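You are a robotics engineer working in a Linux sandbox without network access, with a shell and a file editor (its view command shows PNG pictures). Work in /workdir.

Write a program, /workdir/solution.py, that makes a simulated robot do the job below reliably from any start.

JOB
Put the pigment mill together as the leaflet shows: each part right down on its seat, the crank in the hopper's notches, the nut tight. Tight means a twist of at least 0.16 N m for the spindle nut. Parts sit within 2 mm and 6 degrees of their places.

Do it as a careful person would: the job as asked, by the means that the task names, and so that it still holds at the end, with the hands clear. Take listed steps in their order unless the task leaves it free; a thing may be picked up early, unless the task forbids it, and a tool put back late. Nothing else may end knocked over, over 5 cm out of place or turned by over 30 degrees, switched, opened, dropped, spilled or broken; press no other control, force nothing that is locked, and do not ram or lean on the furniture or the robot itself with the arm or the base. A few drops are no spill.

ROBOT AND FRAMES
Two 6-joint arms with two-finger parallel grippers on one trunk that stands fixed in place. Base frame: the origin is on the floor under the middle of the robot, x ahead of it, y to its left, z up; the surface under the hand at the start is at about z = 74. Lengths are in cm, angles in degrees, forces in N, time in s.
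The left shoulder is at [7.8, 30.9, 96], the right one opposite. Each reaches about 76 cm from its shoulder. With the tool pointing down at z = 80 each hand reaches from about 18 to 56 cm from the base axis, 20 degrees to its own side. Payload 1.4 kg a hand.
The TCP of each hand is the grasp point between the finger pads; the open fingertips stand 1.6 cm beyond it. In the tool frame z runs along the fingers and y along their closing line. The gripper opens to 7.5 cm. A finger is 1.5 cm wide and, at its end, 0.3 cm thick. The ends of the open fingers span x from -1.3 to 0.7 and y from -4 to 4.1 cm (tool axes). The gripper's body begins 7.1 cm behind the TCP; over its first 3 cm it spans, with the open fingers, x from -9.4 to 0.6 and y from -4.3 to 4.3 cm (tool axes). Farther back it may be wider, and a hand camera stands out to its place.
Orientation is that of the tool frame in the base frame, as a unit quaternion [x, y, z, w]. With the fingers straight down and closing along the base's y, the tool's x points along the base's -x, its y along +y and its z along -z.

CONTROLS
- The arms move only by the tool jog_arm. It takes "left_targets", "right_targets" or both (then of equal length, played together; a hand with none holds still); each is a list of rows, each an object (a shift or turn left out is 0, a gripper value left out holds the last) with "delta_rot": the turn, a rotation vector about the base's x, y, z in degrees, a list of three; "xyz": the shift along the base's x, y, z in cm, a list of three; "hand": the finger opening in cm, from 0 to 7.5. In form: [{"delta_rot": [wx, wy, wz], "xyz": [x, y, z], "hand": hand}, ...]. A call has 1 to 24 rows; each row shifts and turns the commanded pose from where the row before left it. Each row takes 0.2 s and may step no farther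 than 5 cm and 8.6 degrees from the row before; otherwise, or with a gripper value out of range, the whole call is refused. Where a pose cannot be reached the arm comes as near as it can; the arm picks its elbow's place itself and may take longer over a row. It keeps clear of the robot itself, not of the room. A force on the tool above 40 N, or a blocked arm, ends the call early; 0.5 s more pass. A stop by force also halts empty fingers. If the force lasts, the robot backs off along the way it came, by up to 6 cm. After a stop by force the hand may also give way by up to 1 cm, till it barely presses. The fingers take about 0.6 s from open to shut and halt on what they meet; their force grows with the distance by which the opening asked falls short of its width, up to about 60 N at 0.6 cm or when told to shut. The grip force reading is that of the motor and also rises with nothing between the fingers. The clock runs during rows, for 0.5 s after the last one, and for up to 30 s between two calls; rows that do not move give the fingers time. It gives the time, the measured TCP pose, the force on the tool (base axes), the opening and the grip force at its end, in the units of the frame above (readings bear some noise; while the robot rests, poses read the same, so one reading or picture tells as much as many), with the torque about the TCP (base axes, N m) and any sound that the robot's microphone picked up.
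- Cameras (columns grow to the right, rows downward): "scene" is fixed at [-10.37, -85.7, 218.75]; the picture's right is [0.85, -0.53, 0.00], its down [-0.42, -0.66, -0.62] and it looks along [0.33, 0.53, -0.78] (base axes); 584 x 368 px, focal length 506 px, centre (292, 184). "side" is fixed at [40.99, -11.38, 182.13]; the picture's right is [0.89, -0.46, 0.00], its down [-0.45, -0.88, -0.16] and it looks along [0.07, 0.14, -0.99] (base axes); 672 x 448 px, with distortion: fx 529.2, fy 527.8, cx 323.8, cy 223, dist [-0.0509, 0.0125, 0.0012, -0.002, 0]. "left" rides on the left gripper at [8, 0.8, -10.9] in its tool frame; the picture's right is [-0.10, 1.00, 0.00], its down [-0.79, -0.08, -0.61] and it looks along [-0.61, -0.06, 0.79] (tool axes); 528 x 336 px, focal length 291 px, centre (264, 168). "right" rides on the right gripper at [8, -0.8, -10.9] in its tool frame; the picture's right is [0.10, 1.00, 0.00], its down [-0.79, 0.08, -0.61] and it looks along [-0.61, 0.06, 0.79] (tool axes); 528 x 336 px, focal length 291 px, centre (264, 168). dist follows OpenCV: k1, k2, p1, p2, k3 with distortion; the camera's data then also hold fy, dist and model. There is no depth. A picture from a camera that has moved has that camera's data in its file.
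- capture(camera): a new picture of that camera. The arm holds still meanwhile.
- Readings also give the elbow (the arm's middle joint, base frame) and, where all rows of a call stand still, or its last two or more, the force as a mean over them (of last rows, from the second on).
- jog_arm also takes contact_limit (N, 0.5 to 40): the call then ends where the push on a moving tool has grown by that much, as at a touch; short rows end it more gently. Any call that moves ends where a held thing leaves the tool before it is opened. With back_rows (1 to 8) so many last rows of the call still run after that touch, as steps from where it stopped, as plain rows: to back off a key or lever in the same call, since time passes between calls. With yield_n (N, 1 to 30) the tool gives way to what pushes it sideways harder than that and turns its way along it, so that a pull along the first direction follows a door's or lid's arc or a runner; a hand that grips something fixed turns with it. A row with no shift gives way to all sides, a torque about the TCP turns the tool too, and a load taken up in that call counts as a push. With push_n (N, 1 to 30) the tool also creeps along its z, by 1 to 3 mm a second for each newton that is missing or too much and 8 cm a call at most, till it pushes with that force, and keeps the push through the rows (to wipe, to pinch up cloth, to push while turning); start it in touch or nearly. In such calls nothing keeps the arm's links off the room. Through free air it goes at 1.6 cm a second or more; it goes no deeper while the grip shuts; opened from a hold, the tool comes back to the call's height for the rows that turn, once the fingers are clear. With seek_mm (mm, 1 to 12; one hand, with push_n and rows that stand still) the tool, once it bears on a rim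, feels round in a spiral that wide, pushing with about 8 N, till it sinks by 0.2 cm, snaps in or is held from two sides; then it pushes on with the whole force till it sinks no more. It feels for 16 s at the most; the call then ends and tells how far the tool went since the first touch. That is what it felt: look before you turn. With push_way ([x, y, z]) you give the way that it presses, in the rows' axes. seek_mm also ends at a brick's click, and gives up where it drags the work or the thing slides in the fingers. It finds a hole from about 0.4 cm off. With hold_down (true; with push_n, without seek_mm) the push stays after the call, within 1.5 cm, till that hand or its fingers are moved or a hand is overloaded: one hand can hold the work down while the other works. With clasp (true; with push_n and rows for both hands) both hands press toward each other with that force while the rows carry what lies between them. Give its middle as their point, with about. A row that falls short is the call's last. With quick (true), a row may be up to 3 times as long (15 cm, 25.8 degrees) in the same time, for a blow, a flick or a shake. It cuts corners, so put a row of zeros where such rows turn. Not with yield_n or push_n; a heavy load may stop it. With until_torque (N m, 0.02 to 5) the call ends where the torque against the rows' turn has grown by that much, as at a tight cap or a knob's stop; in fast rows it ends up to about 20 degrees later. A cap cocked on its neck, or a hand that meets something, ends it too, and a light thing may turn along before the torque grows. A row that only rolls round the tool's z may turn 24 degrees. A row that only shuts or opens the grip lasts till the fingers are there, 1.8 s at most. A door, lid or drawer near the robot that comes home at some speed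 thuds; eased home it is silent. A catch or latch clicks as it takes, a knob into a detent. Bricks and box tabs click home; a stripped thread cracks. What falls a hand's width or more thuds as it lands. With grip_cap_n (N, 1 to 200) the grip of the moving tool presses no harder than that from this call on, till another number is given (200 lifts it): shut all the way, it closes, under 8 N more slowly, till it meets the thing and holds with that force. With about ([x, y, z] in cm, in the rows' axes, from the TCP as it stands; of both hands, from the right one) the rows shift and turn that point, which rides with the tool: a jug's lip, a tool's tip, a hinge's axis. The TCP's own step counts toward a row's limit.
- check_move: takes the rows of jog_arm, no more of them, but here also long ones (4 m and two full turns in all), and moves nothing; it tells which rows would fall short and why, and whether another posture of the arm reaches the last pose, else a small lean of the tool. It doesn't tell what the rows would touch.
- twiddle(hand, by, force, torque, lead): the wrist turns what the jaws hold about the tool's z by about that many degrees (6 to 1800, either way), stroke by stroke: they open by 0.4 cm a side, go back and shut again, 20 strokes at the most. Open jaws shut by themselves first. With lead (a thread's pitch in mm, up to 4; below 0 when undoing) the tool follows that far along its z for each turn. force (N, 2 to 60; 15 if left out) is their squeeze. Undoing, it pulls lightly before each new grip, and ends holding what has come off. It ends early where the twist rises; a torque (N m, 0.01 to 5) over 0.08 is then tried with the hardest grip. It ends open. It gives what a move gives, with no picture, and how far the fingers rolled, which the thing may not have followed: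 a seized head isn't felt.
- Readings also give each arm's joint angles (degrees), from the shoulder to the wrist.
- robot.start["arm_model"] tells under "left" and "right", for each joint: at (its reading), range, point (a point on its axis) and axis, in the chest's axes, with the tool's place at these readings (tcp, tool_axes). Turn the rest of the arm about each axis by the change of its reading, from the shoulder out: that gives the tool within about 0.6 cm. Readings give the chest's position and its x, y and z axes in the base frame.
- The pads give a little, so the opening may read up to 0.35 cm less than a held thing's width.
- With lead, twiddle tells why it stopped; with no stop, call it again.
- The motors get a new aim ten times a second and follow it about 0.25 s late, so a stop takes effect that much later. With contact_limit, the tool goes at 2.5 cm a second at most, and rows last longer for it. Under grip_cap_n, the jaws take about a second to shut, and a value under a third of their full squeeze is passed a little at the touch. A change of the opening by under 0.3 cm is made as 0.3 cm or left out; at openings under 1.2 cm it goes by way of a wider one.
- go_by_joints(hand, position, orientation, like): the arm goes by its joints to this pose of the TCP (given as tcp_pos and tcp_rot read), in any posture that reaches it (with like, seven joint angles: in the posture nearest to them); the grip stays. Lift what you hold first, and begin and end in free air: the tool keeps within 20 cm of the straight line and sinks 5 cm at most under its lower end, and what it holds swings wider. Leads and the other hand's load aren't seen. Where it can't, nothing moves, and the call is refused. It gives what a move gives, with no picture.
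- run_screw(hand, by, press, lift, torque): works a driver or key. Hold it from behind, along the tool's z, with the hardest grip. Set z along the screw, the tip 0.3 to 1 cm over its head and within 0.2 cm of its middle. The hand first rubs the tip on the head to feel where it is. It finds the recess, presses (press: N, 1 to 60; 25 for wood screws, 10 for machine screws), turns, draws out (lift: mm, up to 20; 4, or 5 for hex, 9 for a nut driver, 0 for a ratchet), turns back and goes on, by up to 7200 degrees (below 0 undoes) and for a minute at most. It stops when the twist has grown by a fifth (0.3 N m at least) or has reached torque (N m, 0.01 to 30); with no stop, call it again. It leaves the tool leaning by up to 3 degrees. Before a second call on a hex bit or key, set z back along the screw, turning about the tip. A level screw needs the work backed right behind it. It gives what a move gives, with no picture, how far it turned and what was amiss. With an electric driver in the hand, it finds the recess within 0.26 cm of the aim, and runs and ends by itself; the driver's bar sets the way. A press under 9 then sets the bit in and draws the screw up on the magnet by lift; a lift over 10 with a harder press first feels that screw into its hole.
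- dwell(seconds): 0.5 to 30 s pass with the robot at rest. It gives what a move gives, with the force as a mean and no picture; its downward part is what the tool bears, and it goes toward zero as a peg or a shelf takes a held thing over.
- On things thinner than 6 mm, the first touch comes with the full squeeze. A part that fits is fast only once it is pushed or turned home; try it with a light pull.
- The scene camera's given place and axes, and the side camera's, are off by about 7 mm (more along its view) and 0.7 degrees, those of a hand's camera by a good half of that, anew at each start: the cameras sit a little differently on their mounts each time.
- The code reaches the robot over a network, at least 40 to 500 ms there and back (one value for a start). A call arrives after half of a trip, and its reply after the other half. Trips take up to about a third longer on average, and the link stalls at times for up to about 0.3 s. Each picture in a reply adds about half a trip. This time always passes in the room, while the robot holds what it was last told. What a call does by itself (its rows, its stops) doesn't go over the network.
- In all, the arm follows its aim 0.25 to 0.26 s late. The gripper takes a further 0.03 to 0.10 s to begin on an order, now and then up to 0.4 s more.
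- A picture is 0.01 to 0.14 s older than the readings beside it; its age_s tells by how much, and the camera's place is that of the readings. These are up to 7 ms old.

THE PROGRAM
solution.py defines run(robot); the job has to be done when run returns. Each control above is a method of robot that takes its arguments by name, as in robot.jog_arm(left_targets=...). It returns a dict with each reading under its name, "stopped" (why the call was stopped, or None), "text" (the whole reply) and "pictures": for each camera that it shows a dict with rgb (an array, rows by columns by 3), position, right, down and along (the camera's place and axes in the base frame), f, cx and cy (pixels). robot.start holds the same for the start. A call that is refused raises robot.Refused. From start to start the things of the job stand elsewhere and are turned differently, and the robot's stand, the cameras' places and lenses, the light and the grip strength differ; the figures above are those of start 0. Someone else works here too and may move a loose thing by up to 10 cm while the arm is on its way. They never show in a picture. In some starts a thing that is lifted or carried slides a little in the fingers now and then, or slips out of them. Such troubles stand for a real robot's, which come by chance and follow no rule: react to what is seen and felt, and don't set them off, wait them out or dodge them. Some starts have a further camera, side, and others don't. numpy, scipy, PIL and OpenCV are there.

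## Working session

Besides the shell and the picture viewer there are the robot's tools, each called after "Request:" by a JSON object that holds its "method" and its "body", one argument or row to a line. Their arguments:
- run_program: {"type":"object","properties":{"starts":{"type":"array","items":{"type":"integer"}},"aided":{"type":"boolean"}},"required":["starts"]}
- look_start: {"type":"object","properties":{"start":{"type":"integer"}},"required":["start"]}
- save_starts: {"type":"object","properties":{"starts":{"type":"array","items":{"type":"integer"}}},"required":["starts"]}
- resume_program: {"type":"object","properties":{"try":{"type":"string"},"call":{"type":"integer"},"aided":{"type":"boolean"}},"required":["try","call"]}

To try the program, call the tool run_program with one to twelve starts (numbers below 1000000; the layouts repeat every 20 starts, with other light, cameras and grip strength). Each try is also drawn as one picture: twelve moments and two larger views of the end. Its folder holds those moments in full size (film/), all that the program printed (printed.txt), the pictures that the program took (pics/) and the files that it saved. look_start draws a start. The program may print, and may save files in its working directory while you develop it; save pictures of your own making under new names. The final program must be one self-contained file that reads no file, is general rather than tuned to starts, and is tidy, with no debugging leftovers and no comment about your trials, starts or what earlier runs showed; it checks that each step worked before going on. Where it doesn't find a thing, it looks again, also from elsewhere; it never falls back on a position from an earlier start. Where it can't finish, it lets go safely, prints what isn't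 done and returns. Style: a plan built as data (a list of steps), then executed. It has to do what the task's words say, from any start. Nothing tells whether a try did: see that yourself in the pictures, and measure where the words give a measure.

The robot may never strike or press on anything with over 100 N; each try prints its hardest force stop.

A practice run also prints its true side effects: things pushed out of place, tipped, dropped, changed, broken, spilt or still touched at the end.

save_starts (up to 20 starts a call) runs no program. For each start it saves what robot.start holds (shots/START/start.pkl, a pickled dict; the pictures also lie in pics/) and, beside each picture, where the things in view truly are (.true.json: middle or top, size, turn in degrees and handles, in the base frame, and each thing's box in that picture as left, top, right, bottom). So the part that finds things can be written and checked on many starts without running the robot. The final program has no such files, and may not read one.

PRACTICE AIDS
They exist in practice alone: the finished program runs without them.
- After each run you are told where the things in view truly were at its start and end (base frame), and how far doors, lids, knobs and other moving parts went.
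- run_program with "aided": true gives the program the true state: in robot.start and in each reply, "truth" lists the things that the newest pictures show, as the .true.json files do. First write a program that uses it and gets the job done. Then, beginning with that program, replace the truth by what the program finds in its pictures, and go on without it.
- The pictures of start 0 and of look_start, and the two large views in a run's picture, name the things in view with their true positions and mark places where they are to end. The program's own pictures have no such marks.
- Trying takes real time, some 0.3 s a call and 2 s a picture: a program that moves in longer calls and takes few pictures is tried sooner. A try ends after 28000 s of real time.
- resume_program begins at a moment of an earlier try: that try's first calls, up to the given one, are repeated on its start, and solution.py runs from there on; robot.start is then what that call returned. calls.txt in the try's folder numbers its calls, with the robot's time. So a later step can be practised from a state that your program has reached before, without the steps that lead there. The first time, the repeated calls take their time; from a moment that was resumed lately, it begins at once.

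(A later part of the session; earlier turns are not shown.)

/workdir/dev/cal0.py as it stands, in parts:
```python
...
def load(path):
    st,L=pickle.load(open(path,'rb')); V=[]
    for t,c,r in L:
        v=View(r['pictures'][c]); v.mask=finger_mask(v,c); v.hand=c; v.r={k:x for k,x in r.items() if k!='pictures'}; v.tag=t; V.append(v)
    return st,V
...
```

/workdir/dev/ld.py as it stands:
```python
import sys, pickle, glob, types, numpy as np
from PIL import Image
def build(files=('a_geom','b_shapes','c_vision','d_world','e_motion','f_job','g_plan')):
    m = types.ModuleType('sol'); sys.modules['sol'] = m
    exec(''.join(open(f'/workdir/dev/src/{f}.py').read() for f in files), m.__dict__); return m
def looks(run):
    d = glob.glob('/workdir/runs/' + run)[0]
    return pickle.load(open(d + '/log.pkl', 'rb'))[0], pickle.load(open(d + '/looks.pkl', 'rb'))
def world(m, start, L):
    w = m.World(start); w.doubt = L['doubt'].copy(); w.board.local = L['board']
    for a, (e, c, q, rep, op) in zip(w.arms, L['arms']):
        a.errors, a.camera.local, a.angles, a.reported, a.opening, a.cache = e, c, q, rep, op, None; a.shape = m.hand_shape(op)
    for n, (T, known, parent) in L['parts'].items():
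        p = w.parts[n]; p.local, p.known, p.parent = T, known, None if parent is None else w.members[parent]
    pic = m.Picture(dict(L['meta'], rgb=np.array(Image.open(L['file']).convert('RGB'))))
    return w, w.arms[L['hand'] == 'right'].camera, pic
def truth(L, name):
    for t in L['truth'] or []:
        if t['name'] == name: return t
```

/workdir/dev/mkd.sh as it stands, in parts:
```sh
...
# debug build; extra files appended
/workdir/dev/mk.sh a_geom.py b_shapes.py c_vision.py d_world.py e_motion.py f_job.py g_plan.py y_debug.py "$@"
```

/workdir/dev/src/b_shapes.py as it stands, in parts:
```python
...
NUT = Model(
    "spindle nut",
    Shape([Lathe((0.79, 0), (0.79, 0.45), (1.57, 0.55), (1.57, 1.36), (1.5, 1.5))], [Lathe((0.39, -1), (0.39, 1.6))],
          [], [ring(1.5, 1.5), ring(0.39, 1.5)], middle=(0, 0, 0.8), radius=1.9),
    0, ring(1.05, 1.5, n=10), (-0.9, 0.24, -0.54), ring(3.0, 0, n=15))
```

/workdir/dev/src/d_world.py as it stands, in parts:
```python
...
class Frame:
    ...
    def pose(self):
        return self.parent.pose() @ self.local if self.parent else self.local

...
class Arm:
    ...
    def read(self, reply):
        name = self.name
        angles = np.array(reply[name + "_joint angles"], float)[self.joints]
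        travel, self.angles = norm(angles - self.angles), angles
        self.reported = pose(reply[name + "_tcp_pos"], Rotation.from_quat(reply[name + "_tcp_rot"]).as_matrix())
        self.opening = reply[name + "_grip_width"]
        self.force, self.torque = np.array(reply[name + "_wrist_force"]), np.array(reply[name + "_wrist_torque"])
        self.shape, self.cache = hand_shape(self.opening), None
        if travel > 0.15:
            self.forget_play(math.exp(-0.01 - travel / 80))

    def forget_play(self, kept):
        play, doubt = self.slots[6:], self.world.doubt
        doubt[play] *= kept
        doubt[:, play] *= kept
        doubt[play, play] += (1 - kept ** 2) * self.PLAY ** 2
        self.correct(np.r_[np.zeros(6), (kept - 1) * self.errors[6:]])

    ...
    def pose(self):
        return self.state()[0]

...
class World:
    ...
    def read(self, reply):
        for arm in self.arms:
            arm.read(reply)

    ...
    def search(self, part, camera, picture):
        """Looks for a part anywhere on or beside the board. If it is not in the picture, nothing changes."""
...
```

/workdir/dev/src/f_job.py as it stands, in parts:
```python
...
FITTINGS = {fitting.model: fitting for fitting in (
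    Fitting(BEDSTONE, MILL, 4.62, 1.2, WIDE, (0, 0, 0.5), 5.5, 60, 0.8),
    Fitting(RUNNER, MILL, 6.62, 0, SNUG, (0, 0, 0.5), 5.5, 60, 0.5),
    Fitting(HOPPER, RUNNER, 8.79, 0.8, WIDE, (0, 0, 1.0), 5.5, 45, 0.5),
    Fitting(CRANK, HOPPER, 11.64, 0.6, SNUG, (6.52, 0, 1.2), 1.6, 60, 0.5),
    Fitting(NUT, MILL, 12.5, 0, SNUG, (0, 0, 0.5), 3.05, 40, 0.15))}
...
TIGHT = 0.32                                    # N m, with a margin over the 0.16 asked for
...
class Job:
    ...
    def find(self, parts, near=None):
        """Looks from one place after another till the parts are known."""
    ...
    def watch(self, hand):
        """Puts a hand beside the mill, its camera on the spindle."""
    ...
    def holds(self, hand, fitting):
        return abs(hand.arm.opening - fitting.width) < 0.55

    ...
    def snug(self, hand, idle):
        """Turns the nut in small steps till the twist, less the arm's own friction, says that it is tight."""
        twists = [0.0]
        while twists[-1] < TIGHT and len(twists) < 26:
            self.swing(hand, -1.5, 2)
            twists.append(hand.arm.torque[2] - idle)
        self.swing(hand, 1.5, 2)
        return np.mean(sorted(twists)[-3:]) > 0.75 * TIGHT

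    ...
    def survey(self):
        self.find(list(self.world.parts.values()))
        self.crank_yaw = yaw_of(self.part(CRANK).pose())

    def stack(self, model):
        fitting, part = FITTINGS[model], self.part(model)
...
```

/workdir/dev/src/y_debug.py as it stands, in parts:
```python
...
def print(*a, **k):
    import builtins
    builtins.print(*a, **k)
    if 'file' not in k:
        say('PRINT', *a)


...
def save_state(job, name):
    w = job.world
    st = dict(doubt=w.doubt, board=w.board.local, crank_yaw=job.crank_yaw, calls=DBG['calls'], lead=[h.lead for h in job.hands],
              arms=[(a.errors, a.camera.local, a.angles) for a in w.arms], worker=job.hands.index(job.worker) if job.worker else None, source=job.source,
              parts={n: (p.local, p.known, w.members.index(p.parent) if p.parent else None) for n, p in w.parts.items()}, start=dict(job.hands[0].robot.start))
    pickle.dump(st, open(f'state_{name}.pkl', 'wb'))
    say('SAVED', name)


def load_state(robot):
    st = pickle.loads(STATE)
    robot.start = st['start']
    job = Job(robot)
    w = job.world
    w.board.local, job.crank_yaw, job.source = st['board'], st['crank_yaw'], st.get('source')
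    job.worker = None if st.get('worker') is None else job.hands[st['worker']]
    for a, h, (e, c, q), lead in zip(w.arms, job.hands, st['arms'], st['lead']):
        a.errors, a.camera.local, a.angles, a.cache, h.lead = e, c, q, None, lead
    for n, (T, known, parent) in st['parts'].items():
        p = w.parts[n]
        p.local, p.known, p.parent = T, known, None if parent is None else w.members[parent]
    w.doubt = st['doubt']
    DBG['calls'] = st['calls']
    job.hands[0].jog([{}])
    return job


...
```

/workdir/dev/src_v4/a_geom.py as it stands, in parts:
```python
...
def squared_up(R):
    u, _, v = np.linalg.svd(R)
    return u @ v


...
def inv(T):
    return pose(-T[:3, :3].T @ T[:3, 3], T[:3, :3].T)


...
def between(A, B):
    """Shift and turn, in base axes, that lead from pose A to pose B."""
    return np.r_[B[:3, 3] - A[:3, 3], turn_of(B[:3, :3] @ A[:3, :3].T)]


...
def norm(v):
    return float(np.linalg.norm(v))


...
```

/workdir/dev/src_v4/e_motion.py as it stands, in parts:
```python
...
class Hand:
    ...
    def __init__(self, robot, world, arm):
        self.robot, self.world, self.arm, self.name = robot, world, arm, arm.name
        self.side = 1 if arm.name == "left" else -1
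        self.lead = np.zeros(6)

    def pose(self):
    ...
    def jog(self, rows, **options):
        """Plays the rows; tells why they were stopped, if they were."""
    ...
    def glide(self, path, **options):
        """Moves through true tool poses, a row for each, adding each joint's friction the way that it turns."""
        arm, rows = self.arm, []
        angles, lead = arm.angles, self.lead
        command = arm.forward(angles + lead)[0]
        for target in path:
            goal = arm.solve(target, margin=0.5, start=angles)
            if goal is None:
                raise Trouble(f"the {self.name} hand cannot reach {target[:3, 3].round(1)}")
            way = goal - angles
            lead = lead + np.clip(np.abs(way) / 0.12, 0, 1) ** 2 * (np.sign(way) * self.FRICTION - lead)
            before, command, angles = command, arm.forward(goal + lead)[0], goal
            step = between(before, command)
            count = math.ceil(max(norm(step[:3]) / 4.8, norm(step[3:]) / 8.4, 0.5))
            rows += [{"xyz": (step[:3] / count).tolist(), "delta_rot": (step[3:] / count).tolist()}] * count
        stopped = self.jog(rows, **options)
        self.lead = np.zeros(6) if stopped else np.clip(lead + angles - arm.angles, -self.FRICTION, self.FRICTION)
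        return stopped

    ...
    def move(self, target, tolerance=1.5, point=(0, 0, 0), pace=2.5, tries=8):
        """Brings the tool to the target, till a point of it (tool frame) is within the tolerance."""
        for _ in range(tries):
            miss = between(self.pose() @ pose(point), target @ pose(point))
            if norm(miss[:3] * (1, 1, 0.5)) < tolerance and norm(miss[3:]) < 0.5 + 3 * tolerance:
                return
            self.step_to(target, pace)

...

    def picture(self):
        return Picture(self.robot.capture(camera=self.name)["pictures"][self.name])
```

```bash
cd /workdir/dev; cat > c2.py <<'E'
from ld import *
m=build(); np.set_printoptions(suppress=True, precision=2, linewidth=220)
from scipy.spatial.transform import Rotation as Ro
def tcp(r,h): return m.pose(r[h+'_tcp_pos'],Ro.from_quat(r[h+'_tcp_rot']).as_matrix())
def lens(v): return m.pose(v['position'],m.squared_up(np.array([v['right'],v['down'],v['along']]).T))
for run,rng,h in (('017_start46',range(523,532),'left'),('017_start46',range(526,537),'right'),('017_start22',range(559,570),'left'),('017_start22',range(590,596),'right')):
    st,L=pickle.load(open(f'/workdir/runs/{run}/log.pkl','rb')); M=m.inv(tcp(st,h))@lens(st['pictures'][h]); ref=None; print(run,h)
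    for i in rng:
        n,kw,r=L[i]
        if n=='capture':
            if kw['camera']!=h: continue
            T=lens(r['pictures'][h])@m.inv(M); x=(r['pictures'][h].get('age_s'),r.get('taken'))
        else: T=tcp(r,h); x=(r['time_s'],[k for k in kw if 'targets' in k],len(kw.get(h+'_targets',[])),r[h+'_joint angles'])
        print('  ',i+1,n,m.between(ref,T) if ref is not None else '',x); ref=T
print([x[2]['text'] for x in L if x[0]=='capture'][5][:600])
import collections
for d in sorted(glob.glob('/workdir/runs/01[567]_*')):
    st,L=pickle.load(open(d+'/log.pkl','rb')); C=collections.Counter()
    for i,(n,kw,r) in enumerate(L):
        for l in r['text'].splitlines():
            if 'out of reach' in l: C[l.split(': ',2)[-1].split(';')[0][:50]]+=1
    if C: print(d[-11:],dict(C))
E
python3 c2.py
```

```text
017_start46 left
   524 jog_arm  (637.9, ['right_targets'], 0, [-0.2, 2.8, 0.0, 99.7, 61.8, 91.1, 0.6])
   525 jog_arm [ 11.64 -21.31  -4.1  -13.07 -22.52 -62.58] (640.9, ['left_targets'], 12, [20.5, 23.2, 0.0, 89.8, 34.0, 65.1, -34.6])
   526 capture [ 0.03 -0.01 -0.01  0.02 -0.14 -0.29] (0.113, '')
   527 capture [ 0.02 -0.12  0.05 -0.13 -0.29 -0.38] (0.126, '')
   528 jog_arm [ 0.08 -0.05  0.08 -0.17 -0.01 -0.08] (645.8, ['right_targets'], 0, [20.6, 23.2, 0.0, 89.7, 33.8, 64.7, -35.1])
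   531 jog_arm [-11.43  21.47   3.75  12.46  22.58  61.87] (650.7, ['left_targets'], 12, [-0.5, 2.9, 0.0, 100.1, 60.6, 90.0, -0.9])
   532 jog_arm [-0.23  0.06  0.    0.28  0.57  0.5 ] (651.9, ['right_targets'], 0, [-0.5, 2.9, 0.0, 100.1, 61.1, 90.3, -0.5])
017_start46 right
   528 jog_arm  (645.8, ['right_targets'], 12, [16.4, 16.7, 0.0, 98.4, 29.1, 64.3, -32.6])
   529 capture [ 0.01  0.05 -0.03  0.13  0.11  0.36] (0.128, '')
   530 capture [-0.16  0.06 -0.03 -0.01  0.05  0.81] (0.108, '')
   531 jog_arm [-0.06 -0.01  0.03 -0.12  0.02 -0.01] (650.7, ['left_targets'], 0, [16.3, 16.7, 0.0, 98.3, 29.7, 63.5, -33.7])
   532 jog_arm [ 0.01 -0.02  0.    0.    0.    0.  ] (651.9, ['right_targets'], 2, [16.3, 16.7, 0.0, 98.2, 29.8, 63.5, -33.7])
   533 jog_arm [  3.87   9.28   0.51   3.18   0.31 -28.31] (653.4, ['right_targets'], 5, [30.3, 27.0, 0.0, 85.2, 22.9, 89.3, 1.3])
   534 jog_arm [-0.59 -0.27 -0.94 -0.82  1.31 -1.97] (654.2, ['right_targets'], 1, [30.8, 27.1, 0.0, 86.4, 23.2, 91.1, 3.1])
   535 jog_arm [ 0.21  0.23  0.36  0.31 -0.56  0.18] (655.0, ['right_targets'], 1, [30.9, 27.1, 0.0, 85.9, 23.0, 91.0, 3.1])
   536 capture [ 0.07  0.02 -0.01  0.11  0.02 -0.09] (0.121, '')
   537 jog_arm [ 1.72  1.61 -2.57 -0.1   0.2   1.51] (656.9, ['right_targets'], 4, [31.1, 33.7, 0.0, 81.6, 20.9, 90.1, 2.3])
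017_start22 left
   560 jog_arm  (716.2, ['right_targets'], 0, [-0.5, 2.1, 0.0, 100.3, 60.3, 88.6, 0.2])
   561 jog_arm [ 11.44 -20.73  -3.82 -11.53 -24.29 -61.18] (719.3, ['left_targets'], 12, [19.8, 21.9, 0.0, 91.7, 31.3, 63.5, -34.2])
   562 capture [ 0.11 -0.09  0.06 -0.18 -0.44 -0.63] (0.05, '')
   563 capture [ 0.01 -0.01  0.01 -0.05 -0.1  -0.16] (0.021, '')
   564 jog_arm [-0.02 -0.1   0.04 -0.02  0.04 -0.1 ] (724.3, ['right_targets'], 0, [19.9, 22.0, 0.0, 91.5, 31.2, 63.0, -34.8])
   567 jog_arm [-11.02  20.74   3.44  11.19  23.97  61.78] (729.2, ['left_targets'], 12, [-0.1, 2.3, 0.0, 100.8, 58.6, 88.6, 0.2])
   568 jog_arm [-0.23  0.05 -0.01 -0.09  0.48  0.56] (730.3, ['right_targets'], 0, [-0.3, 2.3, 0.0, 100.8, 59.1, 88.7, 0.6])
   569 jog_arm [ 0.    0.01  0.01 -0.02  0.    0.11] (731.9, ['right_targets'], 0, [-0.3, 2.3, 0.0, 100.8, 59.1, 88.7, 0.7])
   570 jog_arm [0.01 0.   0.01 0.   0.   0.  ] (732.8, ['right_targets'], 0, [-0.3, 2.3, 0.0, 100.8, 59.1, 88.7, 0.7])
017_start22 right
   591 jog_arm  (767.9, ['right_targets'], 24, [36.4, 45.4, 0.0, 62.9, 38.6, 116.6, 36.0])
   592 jog_arm [ 0.1   0.07  0.04  0.36 -0.53 -0.72] (769.2, ['right_targets'], 2, [36.4, 45.4, 0.0, 62.9, 38.3, 117.0, 36.7])
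   593 jog_arm [ 0.84 -0.88  0.18 -3.83 -3.29 71.81] (772.0, ['right_targets'], 11, [25.4, 42.6, 0.0, 68.4, 31.7, 66.8, -31.8])
   594 capture [-0.17 -0.09 -0.11 -0.18  0.1   0.89] (0.024, '')
   595 jog_arm [-0.58  0.05 -0.28  0.22  0.85  2.14] (774.0, ['right_targets'], 1, [25.2, 42.6, 0.0, 68.8, 33.2, 64.5, -34.4])
   596 jog_arm [-0.2  -0.08 -0.24 -0.13  0.3   0.19] (774.9, ['right_targets'], 1, [25.2, 42.5, 0.0, 69.3, 33.2, 64.4, -34.5])
taken
017_start45 {'the arm would meet the other arm': 4}
```

```bash
cd /workdir/runs; sed -n 1,12p 017_start45/dbg.txt | cut -c1-260; grep -h "PLAN" 017*/dbg.txt | awk '{$1="";$2="";print}' | sed 's/^ *[0-9.]*\] //; s/TRUE.*yaw/y/; s/tilt.*//' | sort | awk '{printf "%s;", $0} END {print ""}' | sed 's/PLAN //g; s/  */ /g'
```

```text
[   2    3.8] 0 left find S:mill 0.58@[52.7 -2.2 74.5] y-48 t0 S:beds 0.73@[51.4 14.9 74.7] y16 t0 S:runn 0.78@[ 49.5 -18.6  74.5] y30 t0 S:copp 0.52 S:cran 0.36 S:spin 0.22
[   4   15.1] 1 right find mill 0.52 beds 0.77 runn 0.68 S:copp 0.60@[51.7 25.1 75.3] y-25 t0 S:cran 0.70@[ 58.2 -28.9  76.4] y-90 t1 S:spin 0.70@[ 50.1 -29.5  75.3] y0 t0
[   4   15.1] SAVED 0
[   4   15.1] PLAN bedstone left [-52.66  40.    25.76] TRUE [52.0, 15.0, 76.3] yaw -70.0 tilt 0 foot 75.3
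[   6   21.9] 2 right watch Y:mill -15 mill 0.64 beds 0.81 copp 0.66
[  10   27.6] 3 left approach mill 0.63 copp 0.46 Y:beds 20 beds 0.62/0.70
[  15   32.3] 4 left approach mill 0.55 runn 0.32? copp 0.51 beds 0.60/0.68
[  17   34.2] 5 left approach mill 0.54 copp 0.40 beds 0.67
[  21   38.4] 6 left carry mill 0.52/0.65 runn 0.74 copp 0.37 spin 0.31! beds 0.60 S:spin 0.00
[  28   47.9] 7 left confirm mill 0.70 beds 0.58
[  29   47.9] 8 right confirm mill 0.65 copp 0.68 beds 0.60
[  29   47.9]    bedstone rel [-0.3  -0.13 15.63] yaw 87.2 (mill -1.1) tilt [ 0.17 -0.11] TRUE [54.1, -2.0, 91.7] yaw 0.0 tilt 0 foot 90.7 F [-4.2  3.1 -1.8] w 5.47
bedstone left [ 10.24 40. -50.83] y -70.0 ;bedstone left [-13.8 40. -18.55] y -70.0 ;bedstone left [-14.01 40. -19.04] y -70.0 ;bedstone left [-15.16 40. -18.29] y -70.0 ;bedstone left [-15.18 40. -16.96] y -70.0 ;bedstone left [-15.34 40. -20.62] y -70.0 ;bedstone left [-15.38 40. -17.82] y -70.0 ;bedstone left [-16.23 40. -17.74] y -70.0 ;bedstone left [-19.34 40. -16.58] y -74.0 ;bedstone left [-19.54 40. -16.18] y -70.0 ;bedstone left [-20.2 40. -15.3] y -70.0 ;bedstone left [-20.98 40. -14.8 ] y -70.0 ;bedstone left [-21.44 40. -12.9 ] y -70.0 ;bedstone left [-52.66 40. 25.76] y -70.0 ;copper hopper left [ 14.24 40. -50.37] y -41.0 ;copper hopper left [ 15.86 40. -51.95] y -39.0 ;copper hopper left [ 16.62 40. -60.73] y -30.0 ;copper hopper left [ 17.6 40. -60.47] y -30.0 ;copper hopper left [ 18.01 40. -59.76] y -30.0 ;copper hopper left [ 18.21 40. -60.54] y -36.0 ;copper hopper left [ 18.6 40. -63.21] y -30.0 ;copper hopper left [ 18.61 40. -59.88] y -30.0 ;copper hopper left [ 18.61 40. -60.53] y -30.0 ;copper hopper left [ 18.69 40. -60.06] y -30.0 ;copper hopper left [ 19.21 40. -61.83] y -30.0 ;copper hopper left [ 19.66 40.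 -60.51] y -30.0 ;copper hopper left [ 20.79 40. -61.07] y -30.0 ;copper hopper left [ 21.59 40. -62.11] y -30.0 ;copper hopper left [ 22.89 40. -64.14] y -30.0 ;crank right [ 0.23 40. -0.32] y -90.0 ;crank right [ 0.3 40. -0.91] y -90.0 ;crank right [ 0.85 40. 0.18] y -90.0 ;crank right [ 1.22 40. -1.46] y -90.0 ;crank right [ 2.26 40. 0.46] y -90.0 ;crank right [ 2.95 40. -4.28] y -90.0 ;crank right [-0.08 40. -0.07] y -90.0 ;crank right [-0.15 40. 0.97] y -90.0 ;crank right [-0.28 40. -2.15] y -90.0 ;crank right [-0.8 40. 0.95] y -90.0 ;crank right [-1.48 40. -0.2 ] y -90.0 ;crank right [-1.93 40. -0.11] y -90.0 ;runner stone right [ 47.22 40. 328.94] y -56.0 ;runner stone right [ 49.45 40. 326.01] y -55.0 ;runner stone right [ 49.99 40. 326.74] y -55.0 ;runner stone right [ 50.51 40. 325.33] y -54.0 ;runner stone right [ 50.7 40. 327.59] y -55.0 ;runner stone right [ 51.12 40. 326.73] y -55.0 ;runner stone right [ 51.25 40. -33.21] y -55.0 ;runner stone right [ 51.31 40. 325.75] y -55.0 ;runner stone right [ 51.31 40. 326.1 ] y -55.0 ;runner stone right [ 51.76 40. 327.38] y -55.0 ;runner stone right [ 51.84 40. 326.82] y -55.0 ;runner stone right [ 52.26 40. 327.14] y -55.0 ;runner stone right [ 52.36 40. 323.32] y -53.0 ;runner stone right [ 52.44 40. 327.16] y -55.0 ;runner stone right [ 52.74 40. 325.97] y -55.0 ;runner stone right [ 53.66 40. 325.79] y -55.0 ;runner stone right [ 55.96 40. 325.59] y -55.0 ;runner stone right [ 58.92 40. 325.53] y -56.0 ;runner stone right [-2.63 40. 47.55] y -49.0 ;spindle nut right [12.13 40. 10. ] y -90.0 ;spindle nut right [13.76 40. 10. ] y -90.0 ;spindle nut right [15.69 40. 10. ] y -90.0 ;spindle nut right [15.97 40. 10. ] y -90.0 ;spindle nut right [16.5 40. 10. ] y -90.0 ;spindle nut right [16.95 40. 10. ] y -90.0 ;spindle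 nut right [17.13 40. 10. ] y -90.0 ;spindle nut right [17.67 40. 10. ] y -90.0 ;spindle nut right [17.72 40. 10. ] y -90.0 ;spindle nut right [17.91 40. 10. ] y -90.0 ;spindle nut right [18.15 40. 10. ] y -90.0 ;spindle nut right [18.41 40. 10. ] y -90.0 ;
```

```bash
cd /workdir/dev; cp -r src src_v5; cd src; cat > ../sub.py <<'E'
def sub(f, *pairs):
    s=open('/workdir/dev/src/'+f).read()
    for a,b in pairs:
        assert s.count(a)==1,(f,a,s.count(a))
        s=s.replace(a,b)
    open('/workdir/dev/src/'+f,'w').write(s)
E
cd ..; python3 - <<'E'
from sub import sub
sub('d_world.py',
("        travel, self.angles = norm(angles - self.angles), angles\n","        self.travel, self.angles = norm(angles - self.angles), angles\n"),
("        if travel > 0.15:\n            self.forget_play(math.exp(-0.01 - travel / 80))","        if self.travel > 0.15:\n            self.forget_play(math.exp(-0.01 - self.travel / 80))"))
sub('e_motion.py',
("        self.lead = np.zeros(6)\n","        self.aim = arm.angles\n"),
("        angles, lead = arm.angles, self.lead\n","        angles, lead = arm.angles, np.clip(self.aim - arm.angles, -self.FRICTION, self.FRICTION)\n"),
("        self.lead = np.zeros(6) if stopped else np.clip(lead + angles - arm.angles, -self.FRICTION, self.FRICTION)\n","        self.aim = arm.angles if stopped else angles + lead\n"),
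('''    def picture(self):
''','''    def picture(self):
        """Takes a picture once both arms are at rest; their wrists creep on after a move."""
        for _ in range(3):
            if max(arm.travel for arm in self.world.arms) > 0.5:
                self.jog([{}])
'''))
sub('f_job.py',
("        while twists[-1] < TIGHT and len(twists) < 26:\n","        while twists[-1] < TIGHT and len(twists) < 26 and self.holds(hand, FITTINGS[NUT]):\n"),
('''        self.find(list(self.world.parts.values()))
''','''        self.find(list(self.world.parts.values()))
        for hand in self.hands:
            self.watch(hand)
'''))
sub('y_debug.py',("lead=[h.lead for h in job.hands]","lead=[h.aim for h in job.hands]"),("a.cache, h.lead =","a.cache, h.aim ="))
E
./mkd.sh
cat > t1.py <<'E'
import glob,re,numpy as np,collections
B=collections.defaultdict(list); ends=[]
for d in sorted(glob.glob('/workdir/runs/01[567]_*')):
    L=open(d+'/dbg.txt').read().splitlines(); prev=None
    idx=[i for i,l in enumerate(L) if 'SNUG' in l]
    if not idx: continue
    i=idx[-1]; idle=float(L[i].split()[-1]); j=i-2; rows=[]
    while 'swing' in L[j]:
        m=re.search(r"T \[(.*?)\].*'spin': ([-\d.]+).*'mill': ([-\d.]+)",L[j]); rows.append((float(m[2])-float(m[3])-90,float(m[1].split()[2])-idle)); j-=1
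    rows=rows[::-1]
    for a,b in zip(rows,rows[1:]):
        if b[0]<a[0]: B[int(b[0]//2*2)].append(b[1])
    ends.append((rows[0][0],rows[-1][0],len(idx)))
for k in sorted(B,reverse=True): print(k,len(B[k]),np.percentile(B[k],[10,50,90]).round(2))
print(np.array(ends).T)
E
python3 t1.py
```

```text
1706 solution.py
-60 1 [0.16 0.16 0.16]
-62 3 [0.15 0.19 0.21]
-64 5 [0.15 0.2  0.24]
-66 16 [0.15 0.18 0.26]
-68 21 [0.17 0.2  0.24]
-70 40 [0.17 0.21 0.26]
-72 43 [0.2  0.25 0.29]
-74 49 [0.23 0.27 0.3 ]
-76 44 [0.23 0.27 0.29]
-78 38 [0.25 0.28 0.3 ]
-80 37 [0.26 0.29 0.36]
-82 4 [0.28 0.32 0.37]
[[-65. -72. -68. -68. -67. -62. -68. -69. -73. -67. -69. -61. -63. -58.
  -69. -69. -65. -64. -66. -64. -66. -69. -72. -69. -69. -74. -65. -66.
  -69. -67. -69. -69. -70. -64. -74.]
 [-79. -82. -74. -80. -79. -78. -80. -80. -79. -74. -80. -72. -78. -72.
  -81. -77. -79. -80. -80. -80. -79. -81. -81. -79. -80. -80. -78. -80.
  -79. -79. -80. -79. -80. -80. -74.]
 [  1.   1.   1.   1.   1.   1.   1.   1.   1.   1.   1.   1.   1.   1.
    1.   1.   1.   1.   1.   1.   1.   1.   1.   1.   1.   1.   1.   1.
    1.   1.   1.   1.   1.   1.   1.]]
```

Request:
{"method": "run_program", "body": {
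  "starts": [45,51,52,53,54,55,56,57,58,59,60,61],
  "aided": true
}}

```text
start 45: the program ran to its end; ended at 842 s after 706 calls; force stops 0; side effects: none; picture: runs/018_start45/film.png
truly, at the start (base frame, cm): bedstone middle [52.0, 15.0, 76.3], turned -70.0 degrees; runner stone middle [52.0, -18.5, 76.8], turned -55.0 degrees; copper hopper middle [52.8, 25.5, 77.0], turned -30.0 degrees; crank middle [59.8, -29.0, 78.1], turned -90.0 degrees; spindle nut middle [51.4, -29.0, 76.0], turned -90.0 degrees
truly, at the end (base frame, cm): bedstone middle [54.3, -2.0, 80.9], turned -95.0 degrees; runner stone middle [54.4, -2.0, 83.4], turned -92.0 degrees; copper hopper middle [54.4, -2.0, 85.8], turned -93.0 degrees; crank middle [54.3, -2.4, 88.9], turned -93.0 degrees; spindle nut middle [54.3, -2.0, 88.5], turned -83.0 degrees; mill base middle [54.3, -2.0, 82.3], turned -93.0 degrees; kit board middle [57.8, -2.0, 75.0], turned -90.0 degrees
The mill is put together.

start 51: the program ran to its end; ended at 817 s after 688 calls; force stops 0; side effects: none; picture: runs/018_start51/film.png
truly, at the start (base frame, cm): bedstone middle [52.0, 15.0, 76.3], turned -70.0 degrees; runner stone middle [52.0, -18.5, 76.8], turned -55.0 degrees; copper hopper middle [52.8, 25.5, 77.0], turned -30.0 degrees; crank middle [59.8, -29.0, 78.1], turned -90.0 degrees; spindle nut middle [51.4, -29.0, 76.0], turned -90.0 degrees
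truly, at the end (base frame, cm): bedstone middle [54.5, -2.0, 80.9], turned -91.0 degrees; runner stone middle [54.6, -2.0, 83.4], turned -91.0 degrees; copper hopper middle [54.6, -2.0, 85.8], turned -90.0 degrees; crank middle [54.5, -2.4, 88.9], turned -89.0 degrees; spindle nut middle [54.5, -1.9, 88.5], turned -76.0 degrees; mill base middle [54.5, -1.9, 82.3], turned -91.0 degrees; kit board middle [57.8, -2.0, 75.0], turned -90.0 degrees
Trouble with the crank: the right hand was stopped: stopped in row 3 (right hand): the held thing left the tool; the commanded pose is now the measured one.
The mill is put together.

start 52: the program ran to its end; ended at 1012 s after 710 calls; force stops 0; side effects: none; picture: runs/018_start52/film.png
truly, at the start (base frame, cm): bedstone middle [52.0, 15.0, 76.3], turned -70.0 degrees; runner stone middle [52.0, -18.5, 76.8], turned -55.0 degrees; copper hopper middle [52.8, 25.5, 77.0], turned -30.0 degrees; crank middle [59.8, -29.0, 78.1], turned -90.0 degrees; spindle nut middle [51.4, -29.0, 76.0], turned -90.0 degrees
truly, at the end (base frame, cm): bedstone middle [54.6, -2.0, 80.9], turned -90.0 degrees; runner stone middle [54.6, -1.9, 83.4], turned -91.0 degrees; copper hopper middle [54.6, -2.0, 85.8], turned -90.0 degrees; crank middle [54.6, -2.4, 88.9], turned -88.0 degrees; spindle nut middle [54.5, -1.9, 88.5], turned -79.0 degrees; mill base middle [54.5, -1.9, 82.3], turned -91.0 degrees; kit board middle [57.8, -2.0, 75.0], turned -90.0 degrees
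The mill is put together.

start 53: the program ran to its end; ended at 568 s after 428 calls; force stops 7, the hardest at 48 N; side effects: quern hopper is still touched; picture: runs/018_start53/film.png
truly, at the start (base frame, cm): bedstone middle [52.0, 15.0, 76.3], turned -70.0 degrees; runner stone middle [52.0, -18.5, 76.8], turned -55.0 degrees; copper hopper middle [52.8, 25.5, 77.0], turned -30.0 degrees; crank middle [59.8, -29.0, 78.1], turned -90.0 degrees; spindle nut middle [51.4, -29.0, 76.0], turned -90.0 degrees; mill base middle [54.4, -2.0, 82.3], turned -90.0 degrees; kit board middle [57.8, -2.0, 75.0], turned -90.0 degrees
truly, at the end (base frame, cm): bedstone middle [54.5, -2.1, 80.9], turned -90.0 degrees; runner stone middle [54.5, -2.1, 83.4], turned -95.0 degrees; copper hopper middle [53.7, 24.4, 79.5], turned -35.0 degrees; crank middle [59.8, -29.0, 78.1], turned -90.0 degrees; spindle nut middle [51.4, -29.0, 76.0], turned -90.0 degrees; mill base middle [54.5, -2.0, 82.3], turned -90.0 degrees; kit board middle [57.8, -2.0, 75.0], turned -90.0 degrees
Trouble with the copper hopper: the copper hopper does not go down to its seat.
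Trouble with the copper hopper: the left hand was stopped: stopped in row 2 (left hand): the force on the tool passed its limit at 46 N (the readings are from after the stop); the commanded pose is now the measured one.
Trouble with the copper hopper: the left hand was stopped: stopped in row 2 (left hand): the force on the tool passed its limit at 43 N (the readings are from after the stop); the commanded pose is now the measured one.
Trouble with the copper hopper: the left hand was stopped: stopped in row 1 (left hand): the force on the tool passed its limit at 48 N (the readings are from after the stop); the commanded pose is now the measured one.
Trouble with the copper hopper: the left hand was stopped: stopped in row 1 (left hand): the force on the tool passed its limit at 48 N (the readings are from after the stop); the commanded pose is now the measured one.
Trouble with the copper hopper: the left hand was stopped: stopped in row 2 (left hand): the force on the tool passed its limit at 40 N (the readings are from after the stop); the commanded pose is now the measured one.
Trouble with the copper hopper: the left hand was stopped: stopped in row 1 (left hand): the force on the tool passed its limit at 47 N (the readings are from after the stop); the commanded pose is now the measured one.
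Stopped: gave up on the copper hopper. Not done: seat the hopper on the runner's square; lay the crank in the hopper's notches; screw the nut onto the spindle; turn the crank as the leaflet shows it; tighten the nut; check that all parts sit right.
While withdrawing: the left hand was stopped: stopped in row 2 (left hand): the force on the tool passed its limit at 40 N (the readings are from after the stop); the commanded pose is now the measured one.

start 54: the program ran to its end; ended at 895 s after 698 calls; force stops 0; side effects: none; picture: runs/018_start54/film.png
truly, at the start (base frame, cm): bedstone middle [52.0, 15.0, 76.3], turned -70.0 degrees; runner stone middle [52.0, -18.5, 76.8], turned -55.0 degrees; copper hopper middle [52.8, 25.5, 77.0], turned -30.0 degrees; crank middle [59.8, -29.0, 78.1], turned -90.0 degrees; spindle nut middle [51.4, -29.0, 76.0], turned -90.0 degrees
truly, at the end (base frame, cm): bedstone middle [54.6, -1.9, 80.9], turned -91.0 degrees; runner stone middle [54.6, -1.9, 83.4], turned -91.0 degrees; copper hopper middle [54.6, -1.9, 85.8], turned -91.0 degrees; crank middle [54.6, -2.4, 88.9], turned -90.0 degrees; spindle nut middle [54.5, -1.9, 88.5], turned -82.0 degrees; mill base middle [54.5, -1.9, 82.3], turned -91.0 degrees; kit board middle [57.8, -2.0, 75.0], turned -90.0 degrees
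The mill is put together.

start 55: the program ran to its end; ended at 884 s after 702 calls; force stops 0; side effects: none; picture: runs/018_start55/film.png
truly, at the start (base frame, cm): bedstone middle [52.0, 15.0, 76.3], turned -70.0 degrees; runner stone middle [52.0, -18.5, 76.8], turned -55.0 degrees; copper hopper middle [52.8, 25.5, 77.0], turned -30.0 degrees; crank middle [59.8, -29.0, 78.1], turned -90.0 degrees; spindle nut middle [51.4, -29.0, 76.0], turned -90.0 degrees
truly, at the end (base frame, cm): bedstone middle [54.6, -1.9, 80.9], turned -90.0 degrees; runner stone middle [54.6, -2.0, 83.4], turned -91.0 degrees; copper hopper middle [54.7, -2.0, 85.8], turned -91.0 degrees; crank middle [54.6, -2.4, 88.9], turned -91.0 degrees; spindle nut middle [54.5, -1.9, 88.5], turned -81.0 degrees; mill base middle [54.5, -1.9, 82.3], turned -91.0 degrees; kit board middle [57.8, -2.0, 75.0], turned -90.0 degrees
The mill is put together.

start 56: the program ran to its end; ended at 933 s after 697 calls; force stops 0; side effects: none; picture: runs/018_start56/film.png
truly, at the start (base frame, cm): bedstone middle [52.0, 15.0, 76.3], turned -70.0 degrees; runner stone middle [52.0, -18.5, 76.8], turned -55.0 degrees; copper hopper middle [52.8, 25.5, 77.0], turned -30.0 degrees; crank middle [59.8, -29.0, 78.1], turned -90.0 degrees; spindle nut middle [51.4, -29.0, 76.0], turned -90.0 degrees
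truly, at the end (base frame, cm): bedstone middle [54.6, -2.0, 80.9], turned -90.0 degrees; runner stone middle [54.6, -1.9, 83.4], turned -90.0 degrees; copper hopper middle [54.7, -1.9, 85.8], turned -90.0 degrees; crank middle [54.6, -2.5, 88.9], turned -89.0 degrees; spindle nut middle [54.6, -1.9, 88.5], turned -81.0 degrees; mill base middle [54.6, -1.9, 82.3], turned -91.0 degrees; kit board middle [57.8, -2.0, 75.0], turned -90.0 degrees
The mill is put together.

start 57: the program ran to its end; ended at 1135 s after 700 calls; force stops 0; side effects: none; picture: runs/018_start57/film.png
truly, at the start (base frame, cm): bedstone middle [52.0, 15.0, 76.3], turned -70.0 degrees; runner stone middle [52.0, -18.5, 76.8], turned -55.0 degrees; copper hopper middle [52.8, 25.5, 77.0], turned -30.0 degrees; crank middle [59.8, -29.0, 78.1], turned -90.0 degrees; spindle nut middle [51.4, -29.0, 76.0], turned -90.0 degrees
truly, at the end (base frame, cm): bedstone middle [54.6, -1.9, 80.9], turned -91.0 degrees; runner stone middle [54.6, -1.9, 83.4], turned -91.0 degrees; copper hopper middle [54.6, -1.9, 85.8], turned -91.0 degrees; crank middle [54.6, -2.4, 88.9], turned -90.0 degrees; spindle nut middle [54.5, -1.9, 88.5], turned -77.0 degrees; mill base middle [54.5, -1.9, 82.3], turned -91.0 degrees; kit board middle [57.8, -2.0, 75.0], turned -90.0 degrees
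The mill is put together.

start 58: the program ran to its end; ended at 1053 s after 719 calls; force stops 0; side effects: none; picture: runs/018_start58/film.png
truly, at the start (base frame, cm): bedstone middle [52.0, 15.0, 76.3], turned -70.0 degrees; runner stone middle [52.0, -18.5, 76.8], turned -55.0 degrees; copper hopper middle [52.8, 25.5, 77.0], turned -30.0 degrees; crank middle [59.8, -29.0, 78.1], turned -90.0 degrees; spindle nut middle [51.4, -29.0, 76.0], turned -90.0 degrees
truly, at the end (base frame, cm): bedstone middle [54.5, -2.0, 80.9], turned -92.0 degrees; runner stone middle [54.5, -1.9, 83.4], turned -91.0 degrees; copper hopper middle [54.5, -1.9, 85.8], turned -92.0 degrees; crank middle [54.5, -2.4, 88.9], turned -90.0 degrees; spindle nut middle [54.5, -1.9, 88.5], turned -80.0 degrees; mill base middle [54.5, -1.9, 82.3], turned -91.0 degrees; kit board middle [57.8, -2.0, 75.0], turned -90.0 degrees
Trouble with the spindle nut: the right hand was stopped: stopped in row 3 (right hand): the held thing left the tool; the commanded pose is now the measured one.
The mill is put together.

start 59: the program ran to its end; ended at 951 s after 709 calls; force stops 0; side effects: none; picture: runs/018_start59/film.png
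truly, at the start (base frame, cm): bedstone middle [52.0, 15.0, 76.3], turned -70.0 degrees; runner stone middle [52.0, -18.5, 76.8], turned -55.0 degrees; copper hopper middle [52.8, 25.5, 77.0], turned -30.0 degrees; crank middle [59.8, -29.0, 78.1], turned -90.0 degrees; spindle nut middle [51.4, -29.0, 76.0], turned -90.0 degrees
truly, at the end (base frame, cm): bedstone middle [54.6, -1.9, 80.9], turned -91.0 degrees; runner stone middle [54.6, -1.9, 83.4], turned -89.0 degrees; copper hopper middle [54.6, -1.9, 85.8], turned -89.0 degrees; crank middle [54.6, -2.4, 88.9], turned -89.0 degrees; spindle nut middle [54.5, -1.9, 88.5], turned -80.0 degrees; mill base middle [54.5, -1.9, 82.3], turned -91.0 degrees; kit board middle [57.8, -2.0, 75.0], turned -90.0 degrees
The mill is put together.

start 60: the program ran to its end; ended at 1131 s after 712 calls; force stops 0; side effects: none; picture: runs/018_start60/film.png
truly, at the start (base frame, cm): bedstone middle [52.0, 15.0, 76.3], turned -70.0 degrees; runner stone middle [52.0, -18.5, 76.8], turned -55.0 degrees; copper hopper middle [52.8, 25.5, 77.0], turned -30.0 degrees; crank middle [59.8, -29.0, 78.1], turned -90.0 degrees; spindle nut middle [51.4, -29.0, 76.0], turned -90.0 degrees; mill base middle [54.4, -2.0, 82.3], turned -90.0 degrees; kit board middle [57.8, -2.0, 75.0], turned -90.0 degrees
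truly, at the end (base frame, cm): bedstone middle [54.5, -2.0, 80.9], turned -91.0 degrees; runner stone middle [54.5, -1.9, 83.4], turned -90.0 degrees; copper hopper middle [54.5, -1.9, 85.8], turned -88.0 degrees; crank middle [54.5, -2.4, 88.9], turned -88.0 degrees; spindle nut middle [54.5, -1.9, 88.5], turned -80.0 degrees; mill base middle [54.5, -1.9, 82.3], turned -91.0 degrees; kit board middle [57.8, -2.0, 75.0], turned -90.0 degrees
The mill is put together.

start 61: the program ran to its end; ended at 1169 s after 785 calls; force stops 0; side effects: none; picture: runs/018_start61/film.png
truly, at the start (base frame, cm): bedstone middle [52.0, 15.0, 76.3], turned -70.0 degrees; runner stone middle [52.0, -18.5, 76.8], turned -55.0 degrees; copper hopper middle [52.8, 25.5, 77.0], turned -30.0 degrees; crank middle [59.8, -29.0, 78.1], turned -90.0 degrees; spindle nut middle [51.4, -29.0, 76.0], turned -90.0 degrees
truly, at the end (base frame, cm): bedstone middle [54.6, -2.0, 80.9], turned -91.0 degrees; runner stone middle [54.6, -1.9, 83.4], turned -91.0 degrees; copper hopper middle [54.5, -1.9, 85.8], turned -91.0 degrees; crank middle [54.5, -2.4, 88.9], turned -89.0 degrees; spindle nut middle [54.5, -1.9, 88.5], turned -81.0 degrees; mill base middle [54.5, -1.9, 82.3], turned -91.0 degrees; kit board middle [57.8, -2.0, 75.0], turned -90.0 degrees
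Trouble with the bedstone: the left hand was stopped: stopped in row 8 (left hand): the held thing left the tool; the commanded pose is now the measured one.
The mill is put together.
```

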